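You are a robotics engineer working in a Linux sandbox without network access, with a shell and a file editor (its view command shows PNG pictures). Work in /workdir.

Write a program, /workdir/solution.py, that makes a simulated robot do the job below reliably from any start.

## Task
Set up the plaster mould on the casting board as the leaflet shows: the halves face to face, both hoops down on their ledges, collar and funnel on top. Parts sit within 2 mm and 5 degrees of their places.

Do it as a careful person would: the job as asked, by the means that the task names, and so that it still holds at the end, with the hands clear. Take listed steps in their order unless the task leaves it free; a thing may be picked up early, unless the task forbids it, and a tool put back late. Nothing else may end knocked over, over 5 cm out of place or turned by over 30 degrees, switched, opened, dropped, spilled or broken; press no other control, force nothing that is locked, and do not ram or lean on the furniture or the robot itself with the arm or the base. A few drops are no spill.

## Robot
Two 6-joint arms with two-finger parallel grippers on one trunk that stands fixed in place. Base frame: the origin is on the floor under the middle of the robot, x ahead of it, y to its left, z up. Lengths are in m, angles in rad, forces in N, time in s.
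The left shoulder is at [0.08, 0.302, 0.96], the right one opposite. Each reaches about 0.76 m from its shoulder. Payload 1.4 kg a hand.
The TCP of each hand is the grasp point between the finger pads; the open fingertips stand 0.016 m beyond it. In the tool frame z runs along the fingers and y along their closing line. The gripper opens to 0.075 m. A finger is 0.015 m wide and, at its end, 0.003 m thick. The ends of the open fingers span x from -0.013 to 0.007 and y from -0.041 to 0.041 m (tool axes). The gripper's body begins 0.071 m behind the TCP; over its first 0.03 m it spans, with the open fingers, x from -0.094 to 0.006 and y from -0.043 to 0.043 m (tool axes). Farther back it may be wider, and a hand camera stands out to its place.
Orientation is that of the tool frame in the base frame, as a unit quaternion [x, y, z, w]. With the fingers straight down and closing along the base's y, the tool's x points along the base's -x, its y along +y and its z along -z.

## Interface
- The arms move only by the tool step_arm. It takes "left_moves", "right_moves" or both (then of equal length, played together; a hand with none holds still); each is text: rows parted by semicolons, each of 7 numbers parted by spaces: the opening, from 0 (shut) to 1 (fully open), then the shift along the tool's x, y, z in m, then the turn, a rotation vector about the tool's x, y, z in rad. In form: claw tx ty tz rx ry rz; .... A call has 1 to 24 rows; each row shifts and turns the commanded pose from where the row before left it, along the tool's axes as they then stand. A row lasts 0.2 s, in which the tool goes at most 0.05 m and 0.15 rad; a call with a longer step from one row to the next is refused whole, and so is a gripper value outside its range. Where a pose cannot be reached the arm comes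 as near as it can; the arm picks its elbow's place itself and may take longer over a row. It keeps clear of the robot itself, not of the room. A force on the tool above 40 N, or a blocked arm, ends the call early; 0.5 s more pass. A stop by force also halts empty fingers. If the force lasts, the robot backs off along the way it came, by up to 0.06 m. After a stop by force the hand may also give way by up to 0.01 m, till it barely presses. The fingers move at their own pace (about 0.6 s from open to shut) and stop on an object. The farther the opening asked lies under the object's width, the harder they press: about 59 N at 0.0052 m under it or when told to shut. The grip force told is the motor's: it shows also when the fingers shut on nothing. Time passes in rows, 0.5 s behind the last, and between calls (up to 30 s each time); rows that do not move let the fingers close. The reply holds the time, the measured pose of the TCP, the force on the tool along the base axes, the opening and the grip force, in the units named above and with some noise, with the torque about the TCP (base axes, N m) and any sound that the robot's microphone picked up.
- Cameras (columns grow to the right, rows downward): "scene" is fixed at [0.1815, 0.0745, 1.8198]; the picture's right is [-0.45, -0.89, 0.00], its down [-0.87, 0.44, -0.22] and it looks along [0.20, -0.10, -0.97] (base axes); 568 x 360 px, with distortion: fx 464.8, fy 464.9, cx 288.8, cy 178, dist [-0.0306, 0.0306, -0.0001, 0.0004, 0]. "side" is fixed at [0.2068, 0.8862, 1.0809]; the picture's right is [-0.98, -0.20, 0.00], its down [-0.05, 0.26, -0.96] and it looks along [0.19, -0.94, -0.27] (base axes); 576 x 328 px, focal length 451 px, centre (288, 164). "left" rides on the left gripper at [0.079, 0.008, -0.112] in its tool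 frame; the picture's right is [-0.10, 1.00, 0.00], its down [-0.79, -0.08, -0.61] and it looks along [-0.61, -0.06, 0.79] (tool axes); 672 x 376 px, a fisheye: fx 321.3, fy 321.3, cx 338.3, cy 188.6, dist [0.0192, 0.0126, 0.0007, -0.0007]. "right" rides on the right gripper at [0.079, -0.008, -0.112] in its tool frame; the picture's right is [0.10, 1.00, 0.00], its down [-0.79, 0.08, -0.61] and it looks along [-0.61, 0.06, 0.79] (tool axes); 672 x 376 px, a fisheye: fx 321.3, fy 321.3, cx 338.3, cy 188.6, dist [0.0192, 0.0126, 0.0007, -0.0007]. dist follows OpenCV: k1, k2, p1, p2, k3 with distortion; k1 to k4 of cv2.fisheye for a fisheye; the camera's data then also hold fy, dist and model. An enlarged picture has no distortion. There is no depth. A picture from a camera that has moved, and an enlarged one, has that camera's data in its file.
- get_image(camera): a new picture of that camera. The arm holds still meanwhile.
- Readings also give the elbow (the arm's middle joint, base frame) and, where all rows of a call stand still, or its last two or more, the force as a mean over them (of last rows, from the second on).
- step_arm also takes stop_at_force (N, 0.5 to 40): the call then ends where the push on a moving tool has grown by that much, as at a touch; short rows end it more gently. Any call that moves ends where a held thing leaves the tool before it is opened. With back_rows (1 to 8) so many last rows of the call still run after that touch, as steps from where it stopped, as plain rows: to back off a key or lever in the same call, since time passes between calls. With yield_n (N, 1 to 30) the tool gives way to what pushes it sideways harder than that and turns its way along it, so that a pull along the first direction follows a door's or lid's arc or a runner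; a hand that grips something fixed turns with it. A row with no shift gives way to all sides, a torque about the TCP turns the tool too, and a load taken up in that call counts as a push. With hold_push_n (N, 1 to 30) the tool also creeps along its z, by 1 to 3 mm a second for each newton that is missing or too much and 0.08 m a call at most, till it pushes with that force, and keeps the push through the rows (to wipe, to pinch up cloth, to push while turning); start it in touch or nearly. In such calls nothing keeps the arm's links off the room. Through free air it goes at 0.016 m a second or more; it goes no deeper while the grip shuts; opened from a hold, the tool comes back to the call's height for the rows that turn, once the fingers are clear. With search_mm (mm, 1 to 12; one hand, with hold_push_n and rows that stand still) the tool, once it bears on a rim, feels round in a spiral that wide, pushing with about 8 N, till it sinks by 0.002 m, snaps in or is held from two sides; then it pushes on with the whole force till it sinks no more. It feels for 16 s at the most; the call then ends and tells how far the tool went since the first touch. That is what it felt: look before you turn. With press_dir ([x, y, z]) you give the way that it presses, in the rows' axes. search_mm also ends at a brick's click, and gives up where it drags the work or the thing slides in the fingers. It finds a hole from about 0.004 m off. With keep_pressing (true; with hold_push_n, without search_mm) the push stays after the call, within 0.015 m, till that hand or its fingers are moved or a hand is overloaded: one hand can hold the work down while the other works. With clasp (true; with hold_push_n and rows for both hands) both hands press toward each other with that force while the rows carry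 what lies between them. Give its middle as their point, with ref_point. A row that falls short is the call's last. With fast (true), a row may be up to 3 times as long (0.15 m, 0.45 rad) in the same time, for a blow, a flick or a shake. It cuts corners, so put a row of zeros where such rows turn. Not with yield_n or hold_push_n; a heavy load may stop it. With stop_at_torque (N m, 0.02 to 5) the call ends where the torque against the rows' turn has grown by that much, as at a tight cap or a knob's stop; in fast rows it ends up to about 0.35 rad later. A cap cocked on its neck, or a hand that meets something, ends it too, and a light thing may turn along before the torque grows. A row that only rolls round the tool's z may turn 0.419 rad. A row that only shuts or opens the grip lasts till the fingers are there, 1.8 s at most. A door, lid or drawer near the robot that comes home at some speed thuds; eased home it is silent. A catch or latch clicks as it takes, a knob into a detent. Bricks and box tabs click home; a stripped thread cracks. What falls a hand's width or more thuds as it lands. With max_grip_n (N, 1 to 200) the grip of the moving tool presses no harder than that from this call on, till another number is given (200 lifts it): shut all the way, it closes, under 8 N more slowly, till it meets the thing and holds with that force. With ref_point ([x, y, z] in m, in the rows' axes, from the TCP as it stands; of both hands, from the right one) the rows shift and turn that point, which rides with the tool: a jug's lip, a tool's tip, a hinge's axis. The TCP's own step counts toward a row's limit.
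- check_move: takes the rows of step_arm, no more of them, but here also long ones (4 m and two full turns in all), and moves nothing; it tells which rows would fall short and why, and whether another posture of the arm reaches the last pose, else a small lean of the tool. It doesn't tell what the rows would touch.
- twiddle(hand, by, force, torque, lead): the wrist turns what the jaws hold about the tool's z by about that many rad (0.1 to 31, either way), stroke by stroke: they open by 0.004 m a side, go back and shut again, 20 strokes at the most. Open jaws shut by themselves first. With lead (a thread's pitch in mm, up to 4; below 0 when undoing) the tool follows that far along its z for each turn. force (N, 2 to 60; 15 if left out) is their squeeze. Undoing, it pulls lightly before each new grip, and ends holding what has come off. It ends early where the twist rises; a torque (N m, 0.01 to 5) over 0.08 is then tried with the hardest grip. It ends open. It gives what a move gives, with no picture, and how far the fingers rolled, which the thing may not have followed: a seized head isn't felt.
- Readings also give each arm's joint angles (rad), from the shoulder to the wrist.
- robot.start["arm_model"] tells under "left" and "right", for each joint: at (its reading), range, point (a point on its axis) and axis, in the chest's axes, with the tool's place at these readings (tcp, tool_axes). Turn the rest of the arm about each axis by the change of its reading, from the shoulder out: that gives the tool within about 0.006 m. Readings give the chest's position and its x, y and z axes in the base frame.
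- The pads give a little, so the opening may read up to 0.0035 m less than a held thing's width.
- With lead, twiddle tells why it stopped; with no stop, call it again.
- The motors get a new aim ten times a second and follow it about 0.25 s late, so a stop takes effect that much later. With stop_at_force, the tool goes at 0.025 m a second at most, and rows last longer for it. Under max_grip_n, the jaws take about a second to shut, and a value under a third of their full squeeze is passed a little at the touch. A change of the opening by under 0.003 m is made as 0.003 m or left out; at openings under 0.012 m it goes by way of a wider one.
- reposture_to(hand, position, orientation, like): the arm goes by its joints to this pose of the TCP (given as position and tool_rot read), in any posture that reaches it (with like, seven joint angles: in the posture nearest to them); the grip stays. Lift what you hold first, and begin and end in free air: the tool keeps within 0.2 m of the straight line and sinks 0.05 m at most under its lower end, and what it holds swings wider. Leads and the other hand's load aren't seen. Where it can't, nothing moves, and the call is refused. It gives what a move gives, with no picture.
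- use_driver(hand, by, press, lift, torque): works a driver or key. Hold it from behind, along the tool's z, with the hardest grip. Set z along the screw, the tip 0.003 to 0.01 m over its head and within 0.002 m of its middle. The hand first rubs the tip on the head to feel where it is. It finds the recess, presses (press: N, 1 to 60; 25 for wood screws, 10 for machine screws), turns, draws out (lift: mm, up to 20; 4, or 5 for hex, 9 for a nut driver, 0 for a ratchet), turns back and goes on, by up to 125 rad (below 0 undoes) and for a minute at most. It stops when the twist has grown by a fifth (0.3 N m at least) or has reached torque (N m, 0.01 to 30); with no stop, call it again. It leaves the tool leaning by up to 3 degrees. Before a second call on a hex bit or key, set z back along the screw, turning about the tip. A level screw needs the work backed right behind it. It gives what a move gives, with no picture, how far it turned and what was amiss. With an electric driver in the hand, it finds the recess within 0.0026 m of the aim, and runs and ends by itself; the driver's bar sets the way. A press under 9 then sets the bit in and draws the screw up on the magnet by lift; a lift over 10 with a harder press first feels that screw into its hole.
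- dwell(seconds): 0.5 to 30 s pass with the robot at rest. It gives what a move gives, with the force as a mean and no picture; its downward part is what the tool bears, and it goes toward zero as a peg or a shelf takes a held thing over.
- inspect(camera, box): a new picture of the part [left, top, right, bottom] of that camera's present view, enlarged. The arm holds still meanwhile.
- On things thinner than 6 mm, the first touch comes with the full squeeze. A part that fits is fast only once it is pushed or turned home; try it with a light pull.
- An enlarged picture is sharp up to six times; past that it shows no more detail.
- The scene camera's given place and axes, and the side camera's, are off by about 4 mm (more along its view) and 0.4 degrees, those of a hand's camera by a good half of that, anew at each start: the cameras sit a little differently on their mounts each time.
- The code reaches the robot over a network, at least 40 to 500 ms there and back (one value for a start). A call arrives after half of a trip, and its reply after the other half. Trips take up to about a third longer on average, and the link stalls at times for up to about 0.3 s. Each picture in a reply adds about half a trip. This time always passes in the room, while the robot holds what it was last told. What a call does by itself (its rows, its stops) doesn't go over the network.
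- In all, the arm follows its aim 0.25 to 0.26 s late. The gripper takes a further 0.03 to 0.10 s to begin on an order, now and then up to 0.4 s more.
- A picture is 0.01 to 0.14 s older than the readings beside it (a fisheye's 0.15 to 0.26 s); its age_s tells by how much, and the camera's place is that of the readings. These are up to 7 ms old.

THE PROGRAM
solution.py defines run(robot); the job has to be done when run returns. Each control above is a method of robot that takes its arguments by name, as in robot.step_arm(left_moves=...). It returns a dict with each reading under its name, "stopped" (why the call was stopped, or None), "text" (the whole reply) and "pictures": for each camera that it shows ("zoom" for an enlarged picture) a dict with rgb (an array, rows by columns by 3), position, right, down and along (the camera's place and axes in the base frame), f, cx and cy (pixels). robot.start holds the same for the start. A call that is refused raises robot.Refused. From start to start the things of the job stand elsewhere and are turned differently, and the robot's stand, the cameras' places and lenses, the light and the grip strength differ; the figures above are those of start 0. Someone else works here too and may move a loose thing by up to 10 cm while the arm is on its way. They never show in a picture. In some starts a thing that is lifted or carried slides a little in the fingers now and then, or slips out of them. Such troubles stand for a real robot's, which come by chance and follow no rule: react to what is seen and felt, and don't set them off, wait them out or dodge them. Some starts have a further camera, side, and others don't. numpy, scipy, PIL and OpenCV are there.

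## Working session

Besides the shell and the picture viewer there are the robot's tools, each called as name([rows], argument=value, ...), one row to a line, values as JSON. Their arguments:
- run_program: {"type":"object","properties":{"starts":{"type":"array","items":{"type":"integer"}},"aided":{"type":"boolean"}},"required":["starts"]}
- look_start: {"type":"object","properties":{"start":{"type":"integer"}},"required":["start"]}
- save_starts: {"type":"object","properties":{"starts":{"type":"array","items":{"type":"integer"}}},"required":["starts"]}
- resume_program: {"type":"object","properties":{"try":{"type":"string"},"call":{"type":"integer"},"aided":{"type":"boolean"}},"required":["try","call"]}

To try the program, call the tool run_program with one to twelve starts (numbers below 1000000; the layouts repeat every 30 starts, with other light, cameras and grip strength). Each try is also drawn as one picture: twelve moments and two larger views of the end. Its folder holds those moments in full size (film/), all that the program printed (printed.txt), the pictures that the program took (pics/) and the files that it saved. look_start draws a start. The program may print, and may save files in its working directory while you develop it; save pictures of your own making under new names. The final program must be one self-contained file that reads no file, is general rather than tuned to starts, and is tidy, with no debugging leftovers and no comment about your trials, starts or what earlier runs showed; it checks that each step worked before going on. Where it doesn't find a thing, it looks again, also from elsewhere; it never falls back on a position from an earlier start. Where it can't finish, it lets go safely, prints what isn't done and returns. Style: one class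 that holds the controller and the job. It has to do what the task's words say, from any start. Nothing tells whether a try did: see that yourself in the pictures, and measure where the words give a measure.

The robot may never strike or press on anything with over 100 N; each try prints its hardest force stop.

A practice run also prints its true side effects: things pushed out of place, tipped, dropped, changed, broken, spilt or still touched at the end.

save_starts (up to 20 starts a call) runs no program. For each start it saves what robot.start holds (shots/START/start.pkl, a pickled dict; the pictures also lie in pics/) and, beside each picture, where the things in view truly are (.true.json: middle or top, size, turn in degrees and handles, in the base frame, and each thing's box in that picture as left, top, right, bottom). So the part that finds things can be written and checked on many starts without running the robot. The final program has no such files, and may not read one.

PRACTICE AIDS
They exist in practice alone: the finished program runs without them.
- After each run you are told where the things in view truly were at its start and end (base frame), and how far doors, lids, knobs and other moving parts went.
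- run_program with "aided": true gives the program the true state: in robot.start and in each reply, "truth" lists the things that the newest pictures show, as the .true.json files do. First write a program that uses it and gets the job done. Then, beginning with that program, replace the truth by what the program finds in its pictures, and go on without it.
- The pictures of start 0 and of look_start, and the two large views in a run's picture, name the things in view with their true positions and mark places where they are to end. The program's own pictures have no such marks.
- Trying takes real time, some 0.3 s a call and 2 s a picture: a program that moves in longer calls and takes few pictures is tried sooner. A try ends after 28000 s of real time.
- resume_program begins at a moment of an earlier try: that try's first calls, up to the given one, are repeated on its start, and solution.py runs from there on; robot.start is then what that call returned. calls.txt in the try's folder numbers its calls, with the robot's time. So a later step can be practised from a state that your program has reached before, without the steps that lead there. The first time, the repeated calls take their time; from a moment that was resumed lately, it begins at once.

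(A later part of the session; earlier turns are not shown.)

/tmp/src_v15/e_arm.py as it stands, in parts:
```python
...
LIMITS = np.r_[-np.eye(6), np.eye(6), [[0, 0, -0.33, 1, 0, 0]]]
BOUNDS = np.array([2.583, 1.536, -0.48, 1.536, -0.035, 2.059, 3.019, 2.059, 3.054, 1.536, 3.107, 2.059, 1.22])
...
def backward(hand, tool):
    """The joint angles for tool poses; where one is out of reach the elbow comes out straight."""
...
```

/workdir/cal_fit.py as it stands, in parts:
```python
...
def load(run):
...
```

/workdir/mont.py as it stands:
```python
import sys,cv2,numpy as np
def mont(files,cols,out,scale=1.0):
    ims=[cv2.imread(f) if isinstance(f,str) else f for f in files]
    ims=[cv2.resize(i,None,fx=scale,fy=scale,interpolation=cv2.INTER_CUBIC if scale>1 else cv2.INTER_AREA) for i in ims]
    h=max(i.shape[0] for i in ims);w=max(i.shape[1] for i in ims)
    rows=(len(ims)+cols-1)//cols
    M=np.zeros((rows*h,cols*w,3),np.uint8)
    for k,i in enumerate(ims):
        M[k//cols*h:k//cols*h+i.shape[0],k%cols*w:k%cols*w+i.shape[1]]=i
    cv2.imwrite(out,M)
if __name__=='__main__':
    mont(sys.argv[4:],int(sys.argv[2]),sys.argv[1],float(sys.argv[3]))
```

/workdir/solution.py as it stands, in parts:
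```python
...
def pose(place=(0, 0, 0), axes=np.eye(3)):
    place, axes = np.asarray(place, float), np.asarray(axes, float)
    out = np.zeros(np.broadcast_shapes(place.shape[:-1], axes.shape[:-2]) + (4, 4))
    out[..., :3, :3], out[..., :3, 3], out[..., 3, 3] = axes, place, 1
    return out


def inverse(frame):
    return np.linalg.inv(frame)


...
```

View /tmp/m.png

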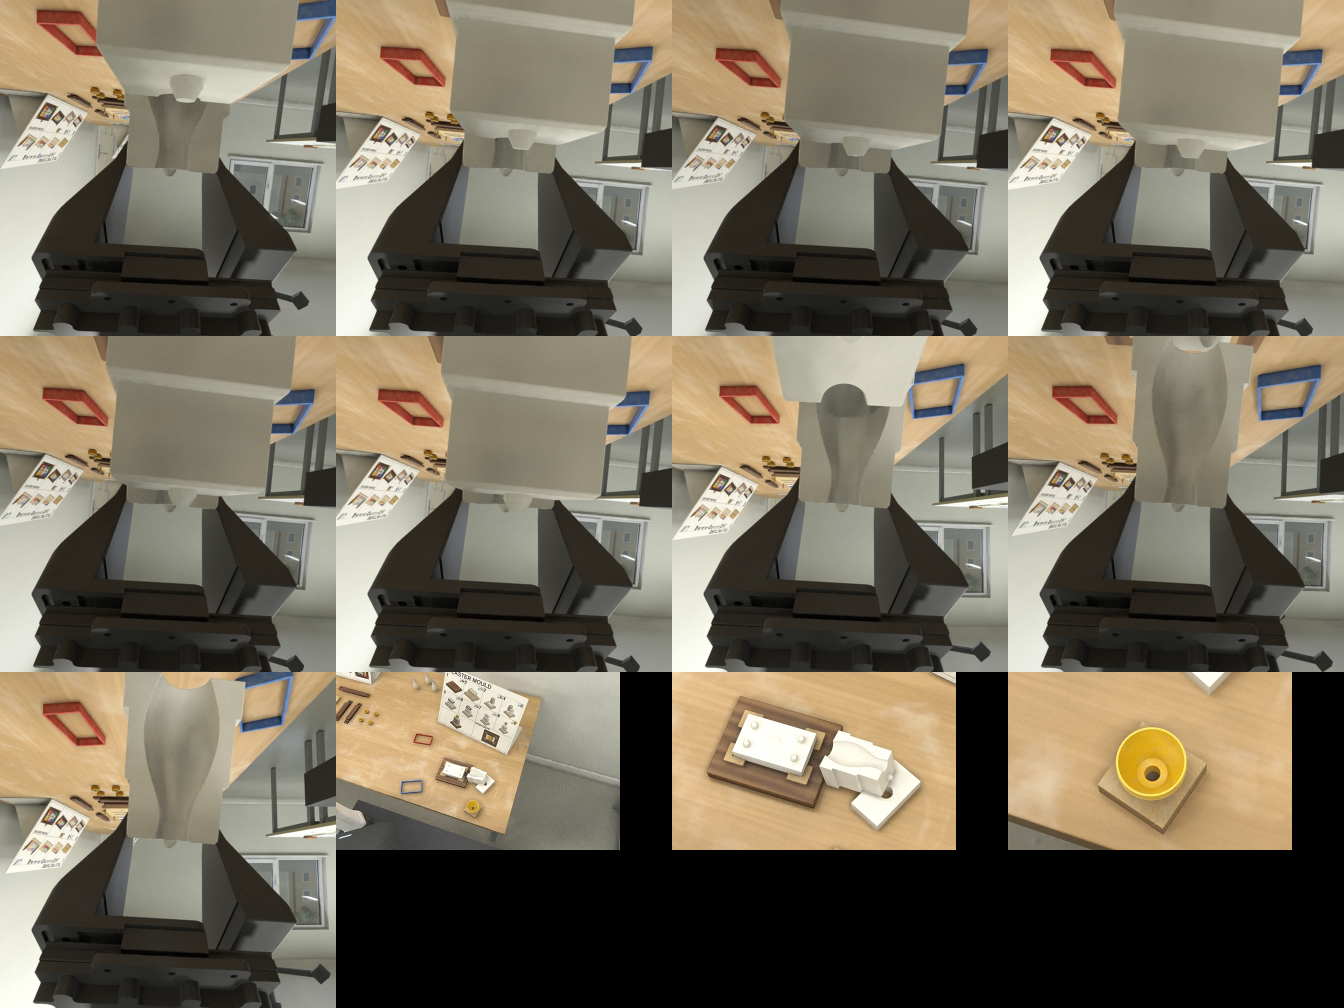

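```bash
cd /workdir && python3 - <<'E'
import json,numpy as np
np.set_printoptions(precision=3,suppress=True)
for n in (131,134,138,144,149,152,162,168,173,181,186,193,196,200):
    j=json.load(open(f'runs/070_start270/pics/{n}_zoom.json'))
    R=np.array([j['right'],j['down'],j['along']]).T
    print(n,np.array(j['position']),np.array(j['along']),np.array(j['down']))
E
cat src/i_plan.py; ls runs/070_start270/film
```

```text
131 [0.513 0.042 0.867] [0.477 0.868 0.138] [-0.175 -0.059  0.983]
134 [0.514 0.043 0.867] [0.477 0.867 0.141] [-0.178 -0.062  0.982]
138 [0.515 0.043 0.834] [0.473 0.87  0.138] [-0.178 -0.059  0.982]
144 [0.514 0.045 0.812] [0.473 0.87  0.139] [-0.173 -0.062  0.983]
149 [0.512 0.041 0.842] [0.474 0.873 0.114] [-0.156 -0.044  0.987]
152 [0.457 0.034 0.892] [-0.112  0.985  0.13 ] [-0.118 -0.143  0.983]
162 [0.462 0.021 0.883] [-0.122  0.992  0.039] [-0.128 -0.055  0.99 ]
168 [0.462 0.021 0.881] [-0.123  0.992  0.04 ] [-0.129 -0.056  0.99 ]
173 [0.462 0.02  0.881] [-0.124  0.991  0.04 ] [-0.125 -0.055  0.991]
181 [0.462 0.02  0.875] [-0.123  0.991  0.042] [-0.127 -0.058  0.99 ]
186 [0.461 0.019 0.874] [-0.123  0.991  0.042] [-0.125 -0.058  0.991]
193 [0.456 0.005 0.925] [-0.105  0.994 -0.024] [-0.067  0.017  0.998]
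196 [0.454 0.024 0.898] [-0.097  0.995  0.017] [-0.076 -0.025  0.997]
200 [0.449 0.016 0.951] [-0.087  0.996 -0.026] [-0.035  0.023  0.999]

    # ------------------------------------------------------------ planning

    def placed(self, kind):
        return [thing.pose for thing in self.things if thing.placed and thing.kind == kind]

    def seats(self, kind):
        """The free poses in which a part may sit on what is set up so far, drawn halfway to the board's middle."""
        if kind == "foot":
            support = self.board.pose
        elif kind in ("half", "funnel"):
            support, = self.placed("foot" if kind == "half" else "collar")
        else:
            first, second = self.placed("half")
            support = nudged(first, gap(first, second @ pose(axes=turn(2, np.pi))) / 2)
        support = shifted(support, (self.board.pose - support)[:3, 3] * [0.5, 0.5, 0])
        seats = support @ pose(axes=turn(2, ROUND if kind == "funnel" else (0, np.pi))) @ pose(KIT[kind].seat)
        taken = self.placed(kind)
        return np.array([seat for seat in seats if all(size(gap(seat, other)[:3]) > 20 * MM for other in taken)])

    def grip_costs(self, arm, thing):
        """What each grip on a part costs in itself; more where this arm has failed with one like it."""
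        grips = KIT[thing.kind].grips
        apart = [np.linalg.norm((grips.holding - holding)[:, :3] * [0.04, 0.04, 0.04, 1], axis=(1, 2))
                 for hand, holding in thing.failures if hand == arm.hand]
        return grips.cost + sum(2 * np.exp(-(distances / 0.025) ** 2) for distances in apart)

    def present_grips(self, arm, turns):
        """The grip as it now is, for each of some turns of the held part about its own origin."""
        grips = joined(*[some(arm.grip, None)] * len(turns))
        grips.holding = turns @ inverse(arm.thing.in_hand)
        return grips

    def reach_costs(self, arm, tools, lift=HOVER * UP):
        """How awkward it is to hold the tool at these poses and above them; infinite where it can't be done."""
        low, high = self.joints_for(arm, tools), self.joints_for(arm, shifted(tools, lift))
        margin = np.minimum(self.margin(arm, low), self.margin(arm, high)) - min(2 * self.doubt(arm), 0.03)
        lean = np.arctan2(-tools[..., 2, 0], -tools[..., 2, 2])
        stretch = 1 / np.maximum(np.sin(low[..., 2] - 0.24), 0.1) ** 2 - 1
        slant = ((lean - 10 * DEG) / (30 * DEG)) ** 2 + (tools[..., 2, 1] / 0.25) ** 2
        costs = (0.07 / np.maximum(margin, 0.03)) ** 2 + slant + stretch
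        return np.where(margin > (0.0 if arm.thing else 0.03), costs, np.inf)

    def with_crowding(self, costs, arm, thing, tools, grips, lift=HOVER * UP, beside=(), most=None):
        """Adds to the lowest costs (a column a grip) that of what crowds the hand on its way down to these poses.

        It goes on to dearer ones until a fair choice is clear. A hand that holds the part may let it drop a little.
        """
        out, bodies, holding = np.full(costs.shape, np.inf), self.surroundings(thing) + [TRUNK], bool(arm.thing)
        near = [body for body in bodies if among(body, self.stack() + [self.holder])] + list(beside) + [TABLE_LEVEL]
        order = np.argsort(costs, axis=None)[:np.isfinite(costs).sum()][:most]
        while len(order) and np.isfinite(out).sum() < 30:
            chosen, order = np.unravel_index(order[:400], costs.shape), order[400:]
            batch, lifts = some(grips, chosen[-1]), np.broadcast_to(lift, (*costs.shape, 3))[chosen]
            sweep = pose(np.linspace(holding * DROP * UP, lifts, 4, axis=1)) @ tools[chosen][:, None]
            opened, shut = (carry(sweep, hand_points(width)[:, None]) for width in (batch.opening, batch.width))
            tight = np.minimum(*(clearance(points, HAND.radii, near, 5 * MM).min(1) for points in (opened, shut)))
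            loose = clearance(opened, HAND.radii, [body for body in bodies if not among(body, near)], 25 * MM).min(1)
            crowding = (8 * MM / np.maximum(loose, 2 * MM)) ** 2 + (1.5 * MM / np.maximum(tight, MM)) ** 2
            clear = np.minimum(tight - 1.5 * MM, loose - 3 * MM) > -1.5 * MM * holding
            out[chosen] = np.where(clear, costs[chosen] + crowding, np.inf)
        return out

    def hold_costs(self, arm, thing, tools, grips, extra, lift=HOVER * UP, **options):
        return self.with_crowding(extra + self.reach_costs(arm, tools, lift), arm, thing, tools, grips, lift, **options)

    def seat_costs(self, arm, thing, grips, extra):
        """For each seat of a part and each grip, the cost of setting it there.

        A first half must leave room for the second, and had better not stand between the second and the camera.
        """
        kit, seats = KIT[thing.kind], self.seats(thing.kind)

        def costs_at(seats, arm, grips, extra, second, **options):
            lifts = seats[..., None, :3, :3] @ way_in(kit.rise, second)
            hidden = second * (grips.holding[:, 0, 0] < -0.3)
            extra = np.where(grips.twist > 0, np.inf, extra + 2 * hidden)
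            return self.hold_costs(arm, thing, seats[..., None, :, :] @ grips.holding, grips, extra, lifts, **options)

        costs = costs_at(seats, arm, grips, extra, bool(self.placed(thing.kind)))
        for i, seat in enumerate(seats if thing.kind == "half" and len(seats) == 2 else ()):
            first = [Record(shape=thing.shape, pose=seat)]
            later = [costs_at(seats[1 - i], either, kit.grips, kit.grips.cost, True, beside=first, most=100)
                     for either in self.arms]
            costs[i] += min(30, np.min(later))
        return costs

    def free_spots(self, thing, rest):
        """Poses on the table with room all round for a part that rests in this way."""
        places = np.mgrid[0.2:0.6:0.025, -0.45:0.55:0.025, TABLE:TABLE + 1].reshape(3, -1).T
        places = places[self.inland(places) > 60 * MM]
        spots = pose(places[:, None], turn(2, yaws_of(thing.kind, rest, 15 * DEG))).reshape(-1, 4, 4) @ rest
        outline = thing.shape.points[carry(rest, thing.shape.points)[:, 2] < 22 * MM][::12]
        return spots[clearance(carry(spots, outline), 0, self.surroundings(thing)) > 22 * MM]

    def takes(self, thing):
        """For each arm, the grips on a part and what it costs to take it with each."""
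        grips = KIT[thing.kind].grips
        return [(arm, grips, self.hold_costs(arm, thing, thing.pose @ grips.taking, grips, self.grip_costs(arm, thing)))
                for arm in self.arms]

    def best_spots(self, thing, spots, stages):
        """Plans for a few of these spots at which some way (arm, grips, tool poses, costs) of each stage works."""
        def rough(arm, held, frames, costs):
            usable = np.argsort(costs)[:min(np.isfinite(costs).sum(), 1000)]
            hand = carry(spots[0] @ frames[usable], hand_points(held.opening[usable]))
            usable = usable[(hand[..., 2] - HAND.radii).min(-1) > TABLE - DROP * bool(arm.thing)]
            usable = usable[::len(usable) // 40 + 1]
            return (self.reach_costs(arm, spots[:, None] @ frames[usable]) + costs[usable]).min(1, initial=np.inf)

        def exact(spot, ways):
            options = [(arm, held, self.hold_costs(arm, thing, spot @ frames, held, costs, most=100))
                       for arm, held, frames, costs in ways]
            arm, held, costs = min(options, key=lambda option: option[2].min())
            return Record(arm=arm, thing=thing, grip=some(held, costs.argmin()), cost=costs.min(), spot=spot)

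        way = 4 * np.linalg.norm(spots[:, :3, 3] - thing.pose[:3, 3], axis=1) + 3 * (1 - spots[:, 2, 2])
        way += np.interp(self.inland(spots[:, :3, 3]), (60 * MM, 140 * MM), (4, 0))
        totals = way + sum(np.min([rough(*option) for option in ways], axis=0) for ways in stages)
        plans = []
        for i in np.argsort(totals)[:min(np.isfinite(totals).sum(), 300):3]:
            legs = [exact(spots[i], ways) for ways in stages]
            legs[0].cost = RELAY_COST + way[i] + sum(leg.cost for leg in legs)
            plans += legs[:int(np.isfinite(legs[0].cost))]
            if len(plans) == 5:
                break
        return plans

    def plan_relay(self, thing, takes, onward=True):
        """A place on the table to leave a part, if so wanted such that it can go on to its seat.

        It is left upright or as it last lay; the funnel can only lie. takes lists the ways to get it there: an arm,
        grips and what each grip has cost so far.
        """
        grips, rests, plans = KIT[thing.kind].grips, KIT[thing.kind].rests, []
        stages = [[(arm, held, held.holding, costs) for arm, held, costs in takes]]
        if onward:
            seatings = [self.seat_costs(arm, thing, grips, self.grip_costs(arm, thing)).min(0) for arm in self.arms]
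            stages.append([(arm, grips, grips.taking, costs) for arm, costs in zip(self.arms, seatings)])
        for rest in rests[1:] if thing.kind == "funnel" else rests[:1] + [thing.rest] * bool(tilt(thing.rest)):
            spots = self.free_spots(thing, rest)
            plans += self.best_spots(thing, spots, stages) if len(spots) else []
        return min(plans, key=lambda plan: plan.cost, default=None)

    def with_halves(self):
        """The job as it will stand with both halves on the foot."""
        later = copy(self)
        later.things = self.things + [Record(kind="half", shape=SHAPES["half"], pose=seat, arm=None, mounted=True,
                                             placed=True) for seat in self.seats("half")]
        return later

    def plan_clearing(self):
        """While the halves aren't on yet, a way to move a flat part to which they would bar the way."""
        if self.placed("foot") and not self.placed("half"):
            ahead = self.with_halves()
            for thing in (thing for thing in self.standing() if thing.kind in AFTER_HALVES):
                now, later = (min(costs.min() for _, _, costs in job.takes(thing)) for job in (self, ahead))
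                if later > now + RELAY_COST and (plan := ahead.plan_relay(thing, self.takes(thing))):
                    return plan
        return None

    def plan_pick(self, kind):
        """Which part of a kind to take, with which arm and how: straight to its seat, or else by way of the table."""
        grips, plans = KIT[kind].grips, []
        things = [t for t in self.things if t.kind == kind and not t.placed and t.pose is not None]
        things = [t for t in things if t.mounted] or things
        for thing, arm in product(things, self.arms):
            tools = thing.pose @ grips.taking
            costs = self.grip_costs(arm, thing) + self.reach_costs(arm, tools)
            costs = self.with_crowding(self.seat_costs(arm, thing, grips, costs).min(0), arm, thing, tools, grips)
            plans.append(Record(arm=arm, thing=thing, grip=some(grips, costs.argmin()), cost=costs.min(), spot=None))
        for thing in things if min(plan.cost for plan in plans) > 1.5 * RELAY_COST else ():
            plans += filter(None, [self.plan_relay(thing, self.takes(thing))])
        best = min(plans, key=lambda plan: plan.cost)
        if not np.isfinite(best.cost):
            for thing in things:
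                self.lose(thing)
            raise RuntimeError(f"no arm can bring the {kind} to its seat")
        return best
00_0s.png
01_40s.png
02_90s.png
03_131s.png
04_212s.png
05_297s.png
06_462s.png
07_640s.png
08_793s.png
09_928s.png
10_1143s.png
11_1304s.png
```

```bash
cd /workdir && sed -n 1,195p src/g_motion.py
```

```text
class MouldJob:
    """Controller and job. One Kalman filter holds both arms' errors and every part's pose, in the scene camera's
    idea of the base frame. A step that fails raises RuntimeError; the job then draws back, looks and plans anew."""

    def __init__(self, robot):
        self.robot = robot
        self.reply = robot.start
        self.things = [Record(kind=kind, shape=SHAPES[kind], slot=slice(6 * i, 6 * i + 6), pose=None, rest=np.eye(4),
                              arm=None, mounted=False, placed=False, relayed=False, alarms=0, failures=[],
                              count=0, support=0.0)
                       for i, kind in enumerate(("board", "holder") + STEPS)]
        self.board, self.holder = self.things[:2]
        self.table, self.easel, self.clutter, self.surveys, self.fallen = None, None, [], 0, set()
        self.arms = []
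        for i, hand in enumerate(SIDES):
            first, read = 6 * len(self.things) + len(ARM_MEAN) * i, self.reading(hand)
            self.arms.append(Record(hand=hand, slot=slice(first, first + len(ARM_MEAN)), model=ARM_MEAN.copy(),
                                    mount=None, read=read, aim=read, slack=np.zeros(6), drag=np.ones(6), parked=False,
                                    parking=parking(hand, robot.start["pictures"]["scene"]["position"]),
                                    width=self.reply[hand + "_grip_width"], opening=FULL_OPENING,
                                    thing=None, target=None, grip=None))
        self.covariance = block_diag(np.zeros((6 * len(self.things),) * 2), *(arm_prior(hand) for hand in SIDES))
        shared = np.zeros((len(self.covariance), 6))
        for arm in self.arms:
            shared[arm.slot][BASE] = lever(shoulder(arm.hand) - [*WORK_MIDDLE, TABLE]) * SCENE_SPREAD
        self.covariance += shared @ shared.T

    # ------------------------------------------------------------ where the arms are

    def reading(self, hand):
        """The joint angles as read, sharpened by the reading of the tool's pose."""
        joints = np.delete(self.reply[hand + "_joint angles"], 2)
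        tool = pose(self.reply[hand + "_position"], Rotation.from_quat(self.reply[hand + "_tool_rot"]).as_matrix())
        rates = jacobian(hand, joints)[0] / READING_SPREAD[:, None]
        miss = gap(forward(hand, joints), tool) / READING_SPREAD
        return joints + np.linalg.solve(rates.T @ rates + np.eye(6) / 0.6e-3 ** 2, rates.T @ miss)

    def error_terms(self, arm, read, slack):
        """The matrix that turns an arm's first 24 model numbers into true minus read joint angles."""
        return np.hstack([np.eye(6), np.diag(jacobian(arm.hand, read)[1]), -np.diag(slack), np.eye(6)])

    def error(self, arm, read, slack):
        return self.error_terms(arm, read, slack) @ arm.model[:BASE.start]

    def joints(self, arm):
        return arm.read + self.error(arm, arm.read, arm.slack)

    def base(self, arm):
        return nudged(pose(shoulder(arm.hand)), arm.model[BASE]) @ pose(-shoulder(arm.hand))

    def tool(self, arm, joints=None):
        return self.base(arm) @ forward(arm.hand, self.joints(arm) if joints is None else joints)

    def joints_for(self, arm, tool):
        return backward(arm.hand, inverse(self.base(arm)) @ tool)

    def margin(self, arm, joints):
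        """How far true joint angles keep from the ends of their range."""
        read = joints - self.error(arm, arm.read, np.zeros(6))
        return (BOUNDS - np.maximum(read @ LIMITS.T, joints @ LIMITS.T)).min(-1)

    def tool_rates(self, arm):
        """The tool's nudge for a change of the filter's state."""
        rates = np.zeros((6, len(self.covariance)))
        own = rates[:, arm.slot]
        own[:, :BASE.start] = jacobian(arm.hand, self.joints(arm))[0] @ self.error_terms(arm, arm.read, arm.slack)
        own[:, BASE] = lever(self.tool(arm)[:3, 3] - shoulder(arm.hand))
        return rates

    def doubt(self, arm):
        """The standard deviation of the tool's place relative to the board."""
        rates = self.tool_rates(arm)[:3]
        rates[:, self.board.slot] = -np.eye(6)[:3]
        return float(np.sqrt(np.trace(rates @ self.covariance @ rates.T)))

    # ------------------------------------------------------------ moving

    def take_readings(self, reply):
        self.reply = reply
        for arm in self.arms:
            if arm.hand + "_position" not in reply:
                continue
            read = self.reading(arm.hand)
            moved, arm.read, arm.width = read - arm.read, read, reply[arm.hand + "_grip_width"]
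            arm.slack = np.clip(arm.slack + moved / np.maximum(PLAY, 1.5e-3), -1, 1)
            kept, passing = np.exp(-size(moved) / 0.8), np.arange(arm.slot.start, arm.slot.stop)[PASSING]
            arm.model[PASSING] *= kept
            self.covariance[passing] *= kept
            self.covariance[:, passing] *= kept
            self.covariance[passing, passing] += (1 - kept ** 2) * ARM_SPREAD[PASSING] ** 2
            if arm.thing:
                arm.thing.pose = self.tool(arm) @ arm.thing.in_hand

    def holds(self, arm):
        """Whether the opening fits the grip."""
        width = arm.grip.width
        return max(width - 4.5 * MM, 0.3 * width) < arm.width < width + 2.5 * MM + 0.025 * arm.grip.twist

    def play(self, arm, aims):
        """Sends commanded joint angles as rows, in as many calls as it takes."""
        rows, last = [], arm.aim
        for aim in aims:
            step = gap(forward(arm.hand, last), forward(arm.hand, aim))
            count = int(max(size(step[:3]) / 0.045, size(step[3:]) / 0.135)) + 1
            rows += list(np.linspace(last, aim, count + 1)[1:])
            last = aim
        for batch in np.array_split(rows, (len(rows) + 23) // 24):
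            frames = forward(arm.hand, np.r_[[arm.aim], batch])
            steps = [(arm.opening / FULL_OPENING, *gap(np.eye(4), step)) for step in inverse(frames[:-1]) @ frames[1:]]
            text = "; ".join(" ".join(f"{value:.7f}" for value in step) for step in steps)
            self.take_readings(self.robot.step_arm(**{arm.hand + "_moves": text}, max_grip_n=SQUEEZE))
            arm.aim, arm.parked = batch[-1], False
            if self.reply["stopped"] or np.abs(arm.aim - arm.read).max() > 0.15:
                arm.aim = arm.read
                raise RuntimeError(f"the {arm.hand} arm stopped short: {self.reply['stopped']}")
            if arm.thing and not self.holds(arm):
                raise RuntimeError(f"the {arm.thing.kind} slipped")

    def drive(self, arm, path, free=True):
        """Follows true joint angles, one set a row, leading each joint by its friction and play in the way it turns.

        After a move through free air, what the joints still lack corrects the idea of the commanded pose.
        """
        goal, way, slack, aims = self.joints(arm), np.zeros(6), arm.slack, []
        start, weight = goal, KIT[arm.thing.kind].weight if arm.thing else 0.0
        for joints in path:
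            moving = np.abs(joints - goal) > 0.5e-3
            way, goal = np.where(moving, np.sign(joints - goal), way), np.where(moving, joints, goal)
            slack = np.where(way != 0, way, slack)
            rates, torques = jacobian(arm.hand, goal)
            friction = FRICTION + FRICTION_PER_TORQUE * np.abs(torques)
            read = goal - self.error(arm, goal - arm.model[OFFSETS], slack)
            aims.append(read + friction * arm.drag * way + DROOP * weight * rates[2])
        self.play(arm, aims + aims[-1:] * (1 + (len(aims) > 5)))
        turned_back = (way * (goal - start) < 0) | (np.ptp(np.r_[[start], path], axis=0) > 0.03)
        arm.slack = np.where(turned_back, slack, arm.slack)
        if free:
            lack, gain = np.clip(read - arm.read, -0.04, 0.04), 0.1 / (1 + (2 * SCATTER / friction) ** 2)
            dragged = (lack + np.sign(lack) * friction) * (np.abs(lack) > SCATTER)
            arm.aim = arm.aim - 0.4 * np.where(way != 0, lack, dragged)
            arm.drag = np.clip(arm.drag + gain * np.clip(lack * way / friction, -1, 1), 0.5, 1.8)

    def glide(self, arm, goal, pace=8 * MM, free=True):
        """Takes the tool along a straight line, at so much a row."""
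        start = self.tool(arm)
        step = gap(start, goal)
        count = int(max(size(step[:3]), 0.15 * size(step[3:])) / pace) + 1
        path = self.joints_for(arm, np.array([nudged(start, step * (row + 1) / count) for row in range(count)]))
        if self.margin(arm, path[-1]) < min(0.0, self.margin(arm, self.joints(arm))):
            raise RuntimeError(f"the {arm.hand} arm can't reach that far")
        self.drive(arm, path, free)

    def rise(self, arm, by, pace=8 * MM):
        """Takes the tool straight up, letting it lean where the reach ends."""
        path, count = [self.joints(arm)], int(by / pace) + 1
        for _ in range(count):
            path.append(displaced(arm.hand, path[-1], by / count * UP))
        self.drive(arm, path[1:])

    def offset(self, arm, goal):
        """The nudge that would take the held part, or else the tool, to where it belongs with the tool at a goal."""
        point = arm.thing.in_hand if arm.thing else np.eye(4)
        return gap(self.tool(arm) @ point, goal @ point)

    def miss(self, arm, goal):
        return size(self.offset(arm, goal) * MISS_WEIGHTS)

    def inch(self, arm, goal, free=True):
        """A short move toward a pose with those joints that gain more than they scatter; False if there are none."""
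        joints, point = self.joints(arm), arm.thing.pose[:3, 3] if arm.thing else self.tool(arm)[:3, 3]
        rates = MISS_WEIGHTS[:, None] * lever(point - self.tool(arm)[:3, 3]) @ jacobian(arm.hand, joints)[0]
        wanted, used = self.offset(arm, goal) * MISS_WEIGHTS, rates * JOINT_SETS[:, None]
        moves = (inverse(np.swapaxes(used, 1, 2) @ used + 2e-5 * np.eye(6)) @ (wanted @ used)[..., None])[..., 0]
        left = ((moves @ rates.T - wanted) ** 2).sum(1) + 0.5 * ((used * SCATTER) ** 2).sum((1, 2))
        move = moves[left.argmin()]
        if not move.any() or self.margin(arm, joints + move) < min(0.0, self.margin(arm, joints)):
            return False
        count = int(size(self.offset(arm, goal)[:3]) / (3 * MM)) + 1
        self.drive(arm, np.linspace(joints, joints + move, count + 1)[1:], free)
        return True

    def settle(self, arm, goal, within, tries=3, free=True):
        """Corrects the joints until the tool rests at a pose."""
        for _ in range(tries):
            if self.miss(arm, goal) < within:
                break
            if self.miss(arm, goal) > 3.5 * MM:
                self.glide(arm, goal, free=free)
            elif not self.inch(arm, goal, free):
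                break

    def come_to_rest(self, arm):
        for _ in range(4):
```

```bash
cd /workdir && sed -n 1,122p src/e_arm.py; python3 - <<'E'
import json,numpy as np
from solution import *
np.set_printoptions(precision=3,suppress=True,linewidth=200)
def cam(f):
    j=json.load(open(f));return pose(j['position'],np.array([j['right'],j['down'],j['along']]).T)
P='runs/070_start270/pics/'
import pickle
S=pickle.load(open('shots/0/start.pkl','rb'))
T0=pose(S['right_position'],Rotation.from_quat(S['right_tool_rot']).as_matrix())
p=S['pictures']['right'];M=inverse(T0)@pose(p['position'],np.array([p['right'],p['down'],p['along']]).T)
for n in (131,144,149,152,162,168,173,181,186,193,196,200):
    T=cam(P+f'{n}_zoom.json')@inverse(M);q=backward('right',T)
    print(n,T[:3,3],T[:3,2],q,(BOUNDS-q@LIMITS.T).min().round(3))
E
```

```text
# ---------------------------------------------------------------- the arms

SIDES = {"left": 1.0, "right": -1.0}
UPPER_ARM, FOREARM, WRIST, TCP = 0.264, (0.245, 0.0, 0.06), 0.074, (-0.044, 0.0, -0.1663)
JOINT_AXES = (2, 1, 1, 1, 0, 2)
# The joints' range is LIMITS @ joints <= BOUNDS; the last row lets the wrist bend less when the arm is stretched.
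LIMITS = np.r_[-np.eye(6), np.eye(6), [[0, 0, -0.33, 1, 0, 0]]]
BOUNDS = np.array([2.583, 1.536, -0.48, 1.536, -0.035, 2.059, 3.019, 2.059, 3.054, 1.536, 3.107, 2.059, 1.22])
PARKINGS = np.array([[swing, 0.0, 1.45, 1.45, 1.57, 0.0] for swing in (-0.9, -1.3, -1.7)])
AHEAD = np.array([0.0, 0.1, 1.75, 1.25, 1.57, 0.0])
LINK_WEIGHTS = ((1, 14.4, (0, 0, 0.132)), (2, 9.6, (0.12, 0, 0.05)),
                (3, 4.6, (0.01, 0, -0.055)), (5, 9.8, (-0.01, 0, -0.05)))
FRICTION = np.array([3.3, 4.0, 1.5, 7.0, 5.0, 5.3]) * 1e-3
FRICTION_PER_TORQUE = np.array([0, 1.1, 1.5, 0, 0, 0]) * 1e-3
SCATTER = np.array([1.0, 3.5, 5.0, 3.5, 2.5, 2.0]) * 1e-3
DROOP = np.array([0, 8, 8, 0, 0, 0]) * 1e-3
READING_SPREAD = np.array([0.12 * MM] * 3 + [0.6e-3] * 3)
PLAY = np.array([3.0, 0.7, 0.5, 0.5, 0.6, 0.6]) * 1e-3
FULL_OPENING = 75 * MM
HAND_GAZE = np.array([-0.61, 0, 0.79])

# What the pictures teach about an arm, six numbers each: joint offsets, sag per torque, play, a passing joint error,
# a nudge of the arm's base and one of the camera on its mount.
OFFSETS, PASSING, BASE, MOUNT = (slice(6 * i, 6 * i + 6) for i in (0, 3, 4, 5))
ARM_MEAN = np.r_[np.zeros(6), np.array([0, 1, 2, 6, 3, 0]) * 1e-3, PLAY, np.zeros(10), -0.6 * DEG, np.zeros(7)]
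ARM_SPREAD = np.r_[np.array([1, 1.3, 1.3, 2.5, 2.5, 2.5]) * DEG, np.array([0, 1.5, 3, 5, 4, 0]) * 1e-3, 0.4 * PLAY,
                   np.repeat([1.5e-3, 2e-3, 2.5 * MM, 0.4 * DEG, 2.5 * MM, 0.25 * DEG], 3)]


def joint_signs(hand):
    return np.array([-SIDES[hand], 1, 1, 1, SIDES[hand], SIDES[hand]])


def shoulder(hand):
    return np.array([0.06, 0.3 * SIDES[hand], 0.96])


def links(hand, joints):
    """The frames of an arm's six links and of its tool, for one set of joint angles or an array of them."""
    angles = (np.asarray(joints) - np.array([0, 0, 1, 1, 1, 0]) * np.pi / 2) * joint_signs(hand)
    places = (shoulder(hand), (0.02, 0, 0), (0, 0, UPPER_ARM), FOREARM, (0, 0, -WRIST), (0, 0, 0))
    frames = [np.eye(4)]
    for i, (place, axis) in enumerate(zip(places, JOINT_AXES)):
        frames.append(frames[-1] @ pose(place, turn(axis, angles[..., i])))
    return frames[1:] + [frames[-1] @ pose(TCP, DOWNWARD)]


def forward(hand, joints):
    return links(hand, joints)[-1]


def backward(hand, tool):
    """The joint angles for tool poses; where one is out of reach the elbow comes out straight."""
    x, z = -tool[..., :3, 0], tool[..., :3, 2]
    wrist = tool[..., :3, 3] - TCP[0] * x + TCP[2] * z - shoulder(hand)
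    swing = np.arctan2(wrist[..., 1], wrist[..., 0])
    x, z, wrist = (np.einsum("...ji,...j->i...", turn(2, swing), v) for v in (x, z, wrist))
    aside, pitch = np.arcsin(np.clip(z[1], -1, 1)), np.arctan2(-z[0], -z[2])
    out, up = wrist[0] - 0.02 + WRIST * np.sin(pitch), wrist[2] + WRIST * np.cos(pitch)
    forearm = size(FOREARM)
    bend = np.arccos(np.clip((out ** 2 + up ** 2 - UPPER_ARM ** 2 - forearm ** 2) / (2 * UPPER_ARM * forearm), -1, 1))
    lift = np.arctan2(out, up) - np.arctan2(forearm * np.sin(bend), UPPER_ARM + forearm * np.cos(bend))
    elbow = bend + np.arctan2(FOREARM[2], FOREARM[0])
    ahead, above = np.cos(pitch) * x[0] - np.sin(pitch) * x[2], np.sin(pitch) * x[0] + np.cos(pitch) * x[2]
    roll = np.arctan2(np.cos(aside) * x[1] + np.sin(aside) * above, ahead)
    angles = np.stack([swing, lift, elbow, pitch + np.pi - lift - elbow, aside, roll], -1)
    return angles * joint_signs(hand) + np.array([0, 0, 0, 0, np.pi / 2, 0])


def jacobian(hand, joints):
    """The nudge of the tool for each joint's turn, and the torque of gravity on each joint."""
    frames = links(hand, joints)
    axes = np.array([f[:3, axis] for f, axis in zip(frames, JOINT_AXES)]) * joint_signs(hand)[:, None]
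    origins = np.array([f[:3, 3] for f in frames[:6]])
    torques = np.zeros(6)
    for link, weight, centre in LINK_WEIGHTS:
        arms = carry(frames[link], np.array([centre])) - origins
        torques[:link + 1] -= weight * np.cross(axes, arms)[:link + 1, 2]
    return np.r_[np.cross(axes, frames[6][:3, 3] - origins).T, axes.T], torques


def arm_prior(hand):
    """The covariance of an arm's model: joint offsets turn the tool, but ahead of the shoulder they hardly shift it."""
    spread = np.diag(ARM_SPREAD)
    spread[BASE, OFFSETS][:3] = -jacobian(hand, AHEAD)[0][:3] * ARM_SPREAD[OFFSETS]
    return spread @ spread.T


def displaced(hand, joints, by):
    """Joint angles that shift the tool by about that much, giving up its orientation first where the reach ends."""
    goal, weights = shifted(forward(hand, joints), by), np.array([1, 1, 1, 0.08, 0.08, 0.08])
    bounds = np.maximum(BOUNDS - 0.06, LIMITS @ joints)
    for _ in range(10):
        room = bounds - LIMITS @ joints
        rates = np.r_[jacobian(hand, joints)[0] * weights[:, None], 3 * LIMITS[room < 0]]
        miss = np.r_[gap(forward(hand, joints), goal) * weights, 3 * room[room < 0]]
        step = np.linalg.solve(rates.T @ rates + 3e-4 * np.eye(6), rates.T @ miss)
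        joints = joints + step / max(size(step) / 0.4, 1)
    return joints


def arch(hand, start, goal, level, bend):
    """Joint angles from a start up to a level over the table, across with a bend toward the shoulder, and down."""
    def raised(joints, inward=0.0):
        place = forward(hand, joints)[:3, 3]
        toward = (shoulder(hand) - place) * [1, 1, 0]
        up, share = max(TABLE + level - place[2], 0), min(inward, size(toward) - 0.22) / size(toward)
        return displaced(hand, joints, up * UP + share * toward) if up or inward else joints

    ends, path = (raised(start), raised(goal)), [start]
    corners = [start, ends[0], raised((ends[0] + ends[1]) / 2, bend), ends[1], goal]
    for a, b in zip(corners, corners[1:]):
        step = gap(forward(hand, a), forward(hand, b))
        count = np.ceil(max(size(step[:3]) / 0.012, np.abs(b - a).max() / 0.04, size(step[3:]) / 0.055))
        path += list(np.linspace(a, b, int(count) + 1)[1:])


def parking(hand, eye):
    """The posture in which an arm waits aside: swung out only as far as it takes to clear a camera's view."""
131 [0.578 0.162 0.881] [ 0.484  0.724 -0.491] [ 0.677  1.149  0.778  0.178  1.306 -0.197] 0.298
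144 [0.579 0.165 0.827] [ 0.48   0.727 -0.491] [ 0.679  1.237  0.824  0.044  1.303 -0.196] 0.344
149 [0.577 0.161 0.853] [ 0.47   0.718 -0.513] [ 0.677  1.191  0.788  0.153  1.302 -0.201] 0.308
152 [0.441 0.169 0.906] [-0.017  0.867 -0.497] [ 0.738  0.833  1.228  0.226  0.859 -0.572] 0.748
162 [0.445 0.157 0.884] [-0.019  0.819 -0.574] [ 0.733  0.873  1.178  0.342  0.9   -0.654] 0.698
168 [0.445 0.156 0.882] [-0.019  0.819 -0.573] [ 0.732  0.871  1.189  0.332  0.899 -0.656] 0.709
173 [0.444 0.156 0.881] [-0.023  0.819 -0.574] [ 0.731  0.874  1.187  0.336  0.896 -0.656] 0.707
181 [0.445 0.156 0.877] [-0.021  0.82  -0.572] [ 0.73   0.875  1.205  0.312  0.895 -0.656] 0.725
186 [0.444 0.155 0.875] [-0.022  0.82  -0.572] [ 0.729  0.876  1.211  0.307  0.894 -0.655] 0.731
193 [0.441 0.141 0.917] [-0.043  0.777 -0.628] [ 0.72   0.851  1.036  0.602  0.912 -0.66 ] 0.556
196 [0.44  0.16  0.896] [-0.031  0.803 -0.595] [ 0.743  0.886  1.089  0.448  0.912 -0.609] 0.609
200 [0.436 0.152 0.943] [-0.048  0.775 -0.631] [ 0.739  0.881  0.88   0.724  0.921 -0.609] 0.4
```

```bash
cd /workdir && P=runs/070_start270/pics; python3 mont.py /tmp/m.png 3 0.7 $P/{173,186,193}_zoom.png; sed -n 140,160p runs/070_start270/calls.txt | tr '\n' ';'
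```

```text
140 244.9 s step_arm;141 246.1 s step_arm;142 247.5 s dwell;143 247.8 s inspect;144 249.5 s step_arm;145 250.8 s step_arm;146 252.3 s step_arm;147 253.8 s step_arm;148 255.5 s step_arm;149 256.9 s dwell;150 257.2 s inspect;151 258.9 s step_arm;152 260.1 s step_arm;153 261.4 s step_arm;154 262.8 s dwell;155 263.1 s inspect;156 264.7 s step_arm;157 266.0 s step_arm;158 267.2 s step_arm;159 270.1 s step_arm;160 271.5 s dwell;
```

View /tmp/m.png

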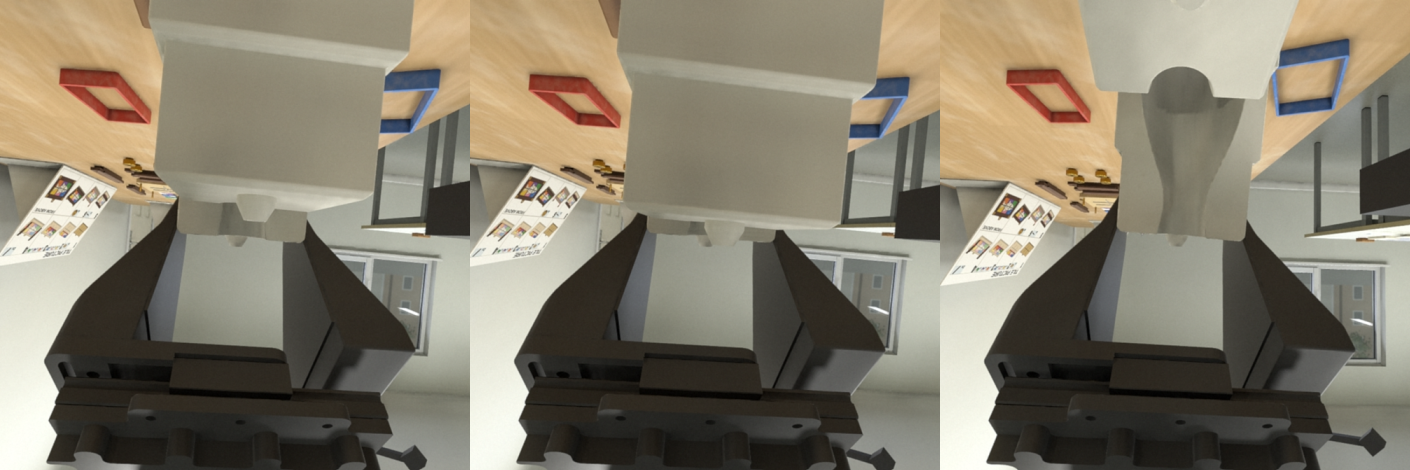

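```bash
cd /workdir && python3 build.py && sed -n 1,166p src/z_debug.py | cut -c1-220
```

```text
2162 lines


import pickle, time, traceback
np.set_printoptions(suppress=True, linewidth=200, precision=2)
UN = np.array([MM] * 3 + [DEG] * 3)
SAVE = True
LOG = open('log.txt', 'w')


class Debug(MouldJob):
    shots = 0
    lags = []
    drawn = []

    def say(self, *a):
        print(f"[{self.reply['t']:6.1f}]", *a, flush=True, file=LOG)

    def come_to_rest(self, arm):
        t, T = self.reply['t'], self.tool(arm)
        super().come_to_rest(arm)
        if size(gap(T, self.tool(arm))[:3]) > 0.5 * MM:
            self.say("  CREPT", gap(T, self.tool(arm)) / UN, "j3 %.2f" % arm.read[2])

    def picture(self, camera, region):
        self.drawn = []
        self.shots += 1
        v = super().picture(camera, region)
        self.state = SAVE and camera != "scene" and pickle.dumps(dict(arm=camera, arms=self.arms, things=self.things, covariance=self.covariance, table=self.table, easel=self.easel, clutter=self.clutter))
        return v

    def play(self, arm, aims):
        try:
            super().play(arm, aims)
        finally:
            for l in self.reply["text"].split("\n"):
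                if not l.startswith(("t:", "left_", "right_", "chest", "left joints allow", "right joints allow", "stops so far")) and l.strip():
                    self.say("   >>", l[:200])

    def drive(self, arm, path, free=True):
        before, dr, start = arm.read.copy(), arm.drag.copy(), self.joints(arm)
        super().drive(arm, path, free)
        self.lags.append(dict(hand=arm.hand, before=before, start=start, path=np.array(path), aim=arm.aim.copy(), read=arm.read.copy(), drag=dr,
                              free=free, held=arm.thing and arm.thing.kind, now=self.joints(arm), t=self.reply['t']))

    def settle(self, arm, goal, *a, **k):
        n, m = len(self.lags), self.miss(arm, goal)
        super().settle(arm, goal, *a, **k)
        self.say(f"  settle {m/MM:.1f} -> {self.miss(arm, goal)/MM:.1f} in {len(self.lags)-n}", self.offset(arm, goal) / UN)

    def lower(self, arm, above, start, end, free=True):
        n, glide, log = len(self.lags), self.glide, []

        def spy(arm, goal, *a):
            glide(arm, goal, *a)
            log.append("(%.1f %.1f %.1f)" % tuple(self.offset(arm, goal)[:3] / MM))
        self.glide = spy
        try:
            r = super().lower(arm, above, start, end, free)
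        finally:
            del self.glide
            self.say(f"  lower {start/MM:.0f}->{end/MM:.0f}", " ".join(log), (self.offset(arm, above(end)) / UN)[3:], "j3 %.2f" % arm.read[2])
        return r

    def match(self, view, arm, subjects):
        r = super().match(view, arm, subjects)
        r.held = bool(subjects) and subjects[0].arm is not None
        return r

    def absorb(self, r):
        self.drawn.append(r.edges)
        super().absorb(r)

    def dump(self, v, arm, tag=""):
        im = np.ascontiguousarray(v.rgb[:, :, ::-1].astype(np.uint8))
        for e in self.drawn:
            for u, ok, o in zip(e.pixels, e.found, e.outline):
                cv2.circle(im, tuple(np.round(u * 8).astype(int)), 9, ((0, 200, 0) if o else (255, 120, 0)) if ok else ((0, 0, 255) if o else (255, 0, 255)), -1, cv2.LINE_AA, 3)
        cv2.imwrite(f"o{self.shots:03d}{tag}.jpg", im)

    def look(self, arm):
        t0, c0 = self.tool(arm), time.time()
        h0 = arm.thing and arm.thing.in_hand
        v = self.last_view = super().look(arm)
        self.say(f"  look#{self.shots} {time.time()-c0:.1f}s tool", gap(t0, self.tool(arm)) / UN, f"doubt {self.doubt(arm)/MM:.1f}",
                 " ".join(f"{t.kind}{'*' * bool(t.arm)}:{t.count}/{t.support:.2f}" for t in self.things if t.pose is not None and t.count >= 15),
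                 *(["slid", gap(h0, arm.thing.in_hand) / UN] if arm.thing else []))
        self.dump(v, arm)
        if SAVE:
            import zlib
            open(f"s{self.shots:03d}.pkz", "wb").write(zlib.compress(self.state, 1))
        return v

    def likeliest(self, view, arm, thing, guesses, spread):
        g, m = super().likeliest(view, arm, thing, guesses, spread)
        self.say(f"  likeliest {thing.kind} merit {m.merits[1]} support {m.supports[1]:.2f} guess", [i for i, x in enumerate(guesses) if np.array_equal(x, g)])
        return g, m

    def survey(self):
        super().survey()
        self.say("SURVEY", self.shots, "easel", self.easel and (self.easel.pose[:2, 3].round(3), round(heading(self.easel.pose) / DEG)), "clutter", [c.shape.middle[:2].round(2).tolist() for c in self.clutter])
        self.say("   ", "; ".join(f"{t.kind} " + ("LOST" if t.pose is None else f"{t.pose[0,3]:.3f} {t.pose[1,3]:.3f} {heading(t.pose)/DEG:.0f}") for t in self.things))

    def adopt(self, group, frame, doubt):
        if self.surveys:
            self.say("  adopt", group[0].thing.kind, frame[:2, 3].round(3).tolist(), round(heading(frame) / DEG), "tilt", round(tilt(frame) / DEG), "rest", group[0].pose[2, :3].round(1))
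        super().adopt(group, frame, doubt)

    def plan_pick(self, kind):
        t = time.time()
        p = super().plan_pick(kind)
        T = p.thing.pose @ p.grip.taking
        self.say(f"PLAN {p.thing.kind} {p.arm.hand} cost {p.cost:.1f} lean {np.arcsin(-T[2,0])/DEG:.0f} width {p.grip.width/MM:.0f} grip", p.grip.taking[:3, 3] / MM, "spot", None if p.spot is None else (p.spot[:2, 3], ro
        return p

    def plan_clearing(self):
        p = super().plan_clearing()
        if p:
            self.say('PLAN CLEAR', p.thing.kind, p.arm.hand, p.cost, p.spot[:2, 3])
        return p

    def pick(self, arm, thing, grip):
        super().pick(arm, thing, grip)
        if arm.thing: self.say(f" picked width {arm.width/MM:.1f} force {self.reply[arm.hand + '_grip_force']} in-hand off", gap(inverse(grip.holding), thing.in_hand) / UN)

    def place(self, arm, index):
        self.say(" PLACE", arm.thing.kind, index)
        super().place(arm, index)

    def set_down(self, arm, plan):
        spot = plan.spot
        self.say(" SET DOWN", arm.thing.kind, spot[:2, 3].round(3).tolist(), round(heading(spot) / DEG))
        super().set_down(arm, plan)

    def check_seat(self, thing, arms=()):
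        seat = min(self.seats(thing.kind), key=lambda seat: size(gap(seat, thing.pose) * MISS_WEIGHTS))
        self.say("  released at", gap(np.eye(4), inverse(seat) @ thing.pose) / UN)
        try:
            super().check_seat(thing, arms)
        finally:
            if thing.pose is not None:
                self.say(f"  seat check {thing.count}/{thing.support:.2f}", gap(np.eye(4), inverse(seat) @ thing.pose) / UN)
                self.dump(self.last_view, None, "i")
        self.say(" SEATED", thing.kind)

    def attempt(self, step, *arguments):
        def spy(*a):
            try:
                step(*a)
            except Exception as e:
                self.say("TROUBLE", e, "" if isinstance(e, RuntimeError) else traceback.format_exc())
                raise
        ok = super().attempt(spy, *arguments)
        if not ok:
            self.say("  ^^^ widths", [a.width for a in self.arms], "tool", [self.tool(a)[:3, 3].round(3).tolist() for a in self.arms])
        return ok


def run(robot):
    job = Debug(robot)
    try:
        job.run()
    except Exception:
        print(traceback.format_exc())
    for arm in job.arms:
        job.say(arm.hand, "offsets", arm.model[OFFSETS] / DEG, "base", arm.model[BASE] / UN, "mount", arm.model[MOUNT] / UN, "drag", arm.drag)
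    pickle.dump(job.lags, open("lags.pkl", "wb"))
```

run_program(starts=[270])

```text
start 270: the program ran to its end; ended at 740 s after 402 calls; force stops 0; side effects: none; picture: runs/071_start270/film.png
truly, at the start (base frame, m): casting board middle [0.44, 0.13, 0.763], turned -90.0 degrees; plaster mould foot middle [0.302, 0.095, 0.763], turned -19.0 degrees; plaster mould half middle [0.555, 0.213, 0.793], turned 57.0 degrees; plaster mould half middle [0.556, -0.019, 0.793], turned -53.0 degrees; blue mould hoop middle [0.308, 0.292, 0.757], turned -67.0 degrees; red mould hoop middle [0.565, 0.351, 0.757], turned -82.0 degrees; plaster mould collar middle [0.427, -0.03, 0.76], turned 154.0 degrees; yellow funnel middle [0.299, -0.016, 0.781], turned -105.0 degrees; funnel holder middle [0.299, -0.016, 0.76], turned -105.0 degrees
truly, at the end (base frame, m): casting board middle [0.44, 0.13, 0.763], turned -90.0 degrees; plaster mould foot middle [0.44, 0.13, 0.783], turned 90.0 degrees; plaster mould half middle [0.44, 0.106, 0.833], turned -90.0 degrees; plaster mould half middle [0.44, 0.154, 0.833], turned 90.0 degrees; blue mould hoop middle [0.44, 0.13, 0.815], turned -90.0 degrees; red mould hoop middle [0.44, 0.131, 0.849], turned -90.0 degrees; plaster mould collar middle [0.44, 0.13, 0.88], turned 90.0 degrees; yellow funnel middle [0.439, 0.13, 0.9], turned -47.0 degrees
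Trouble: the left arm stopped short: stopped in row 7 (left hand): the held thing left the tool; the commanded pose is now the measured one.
Trouble: the foot isn't where it was.
The mould is set up.
```

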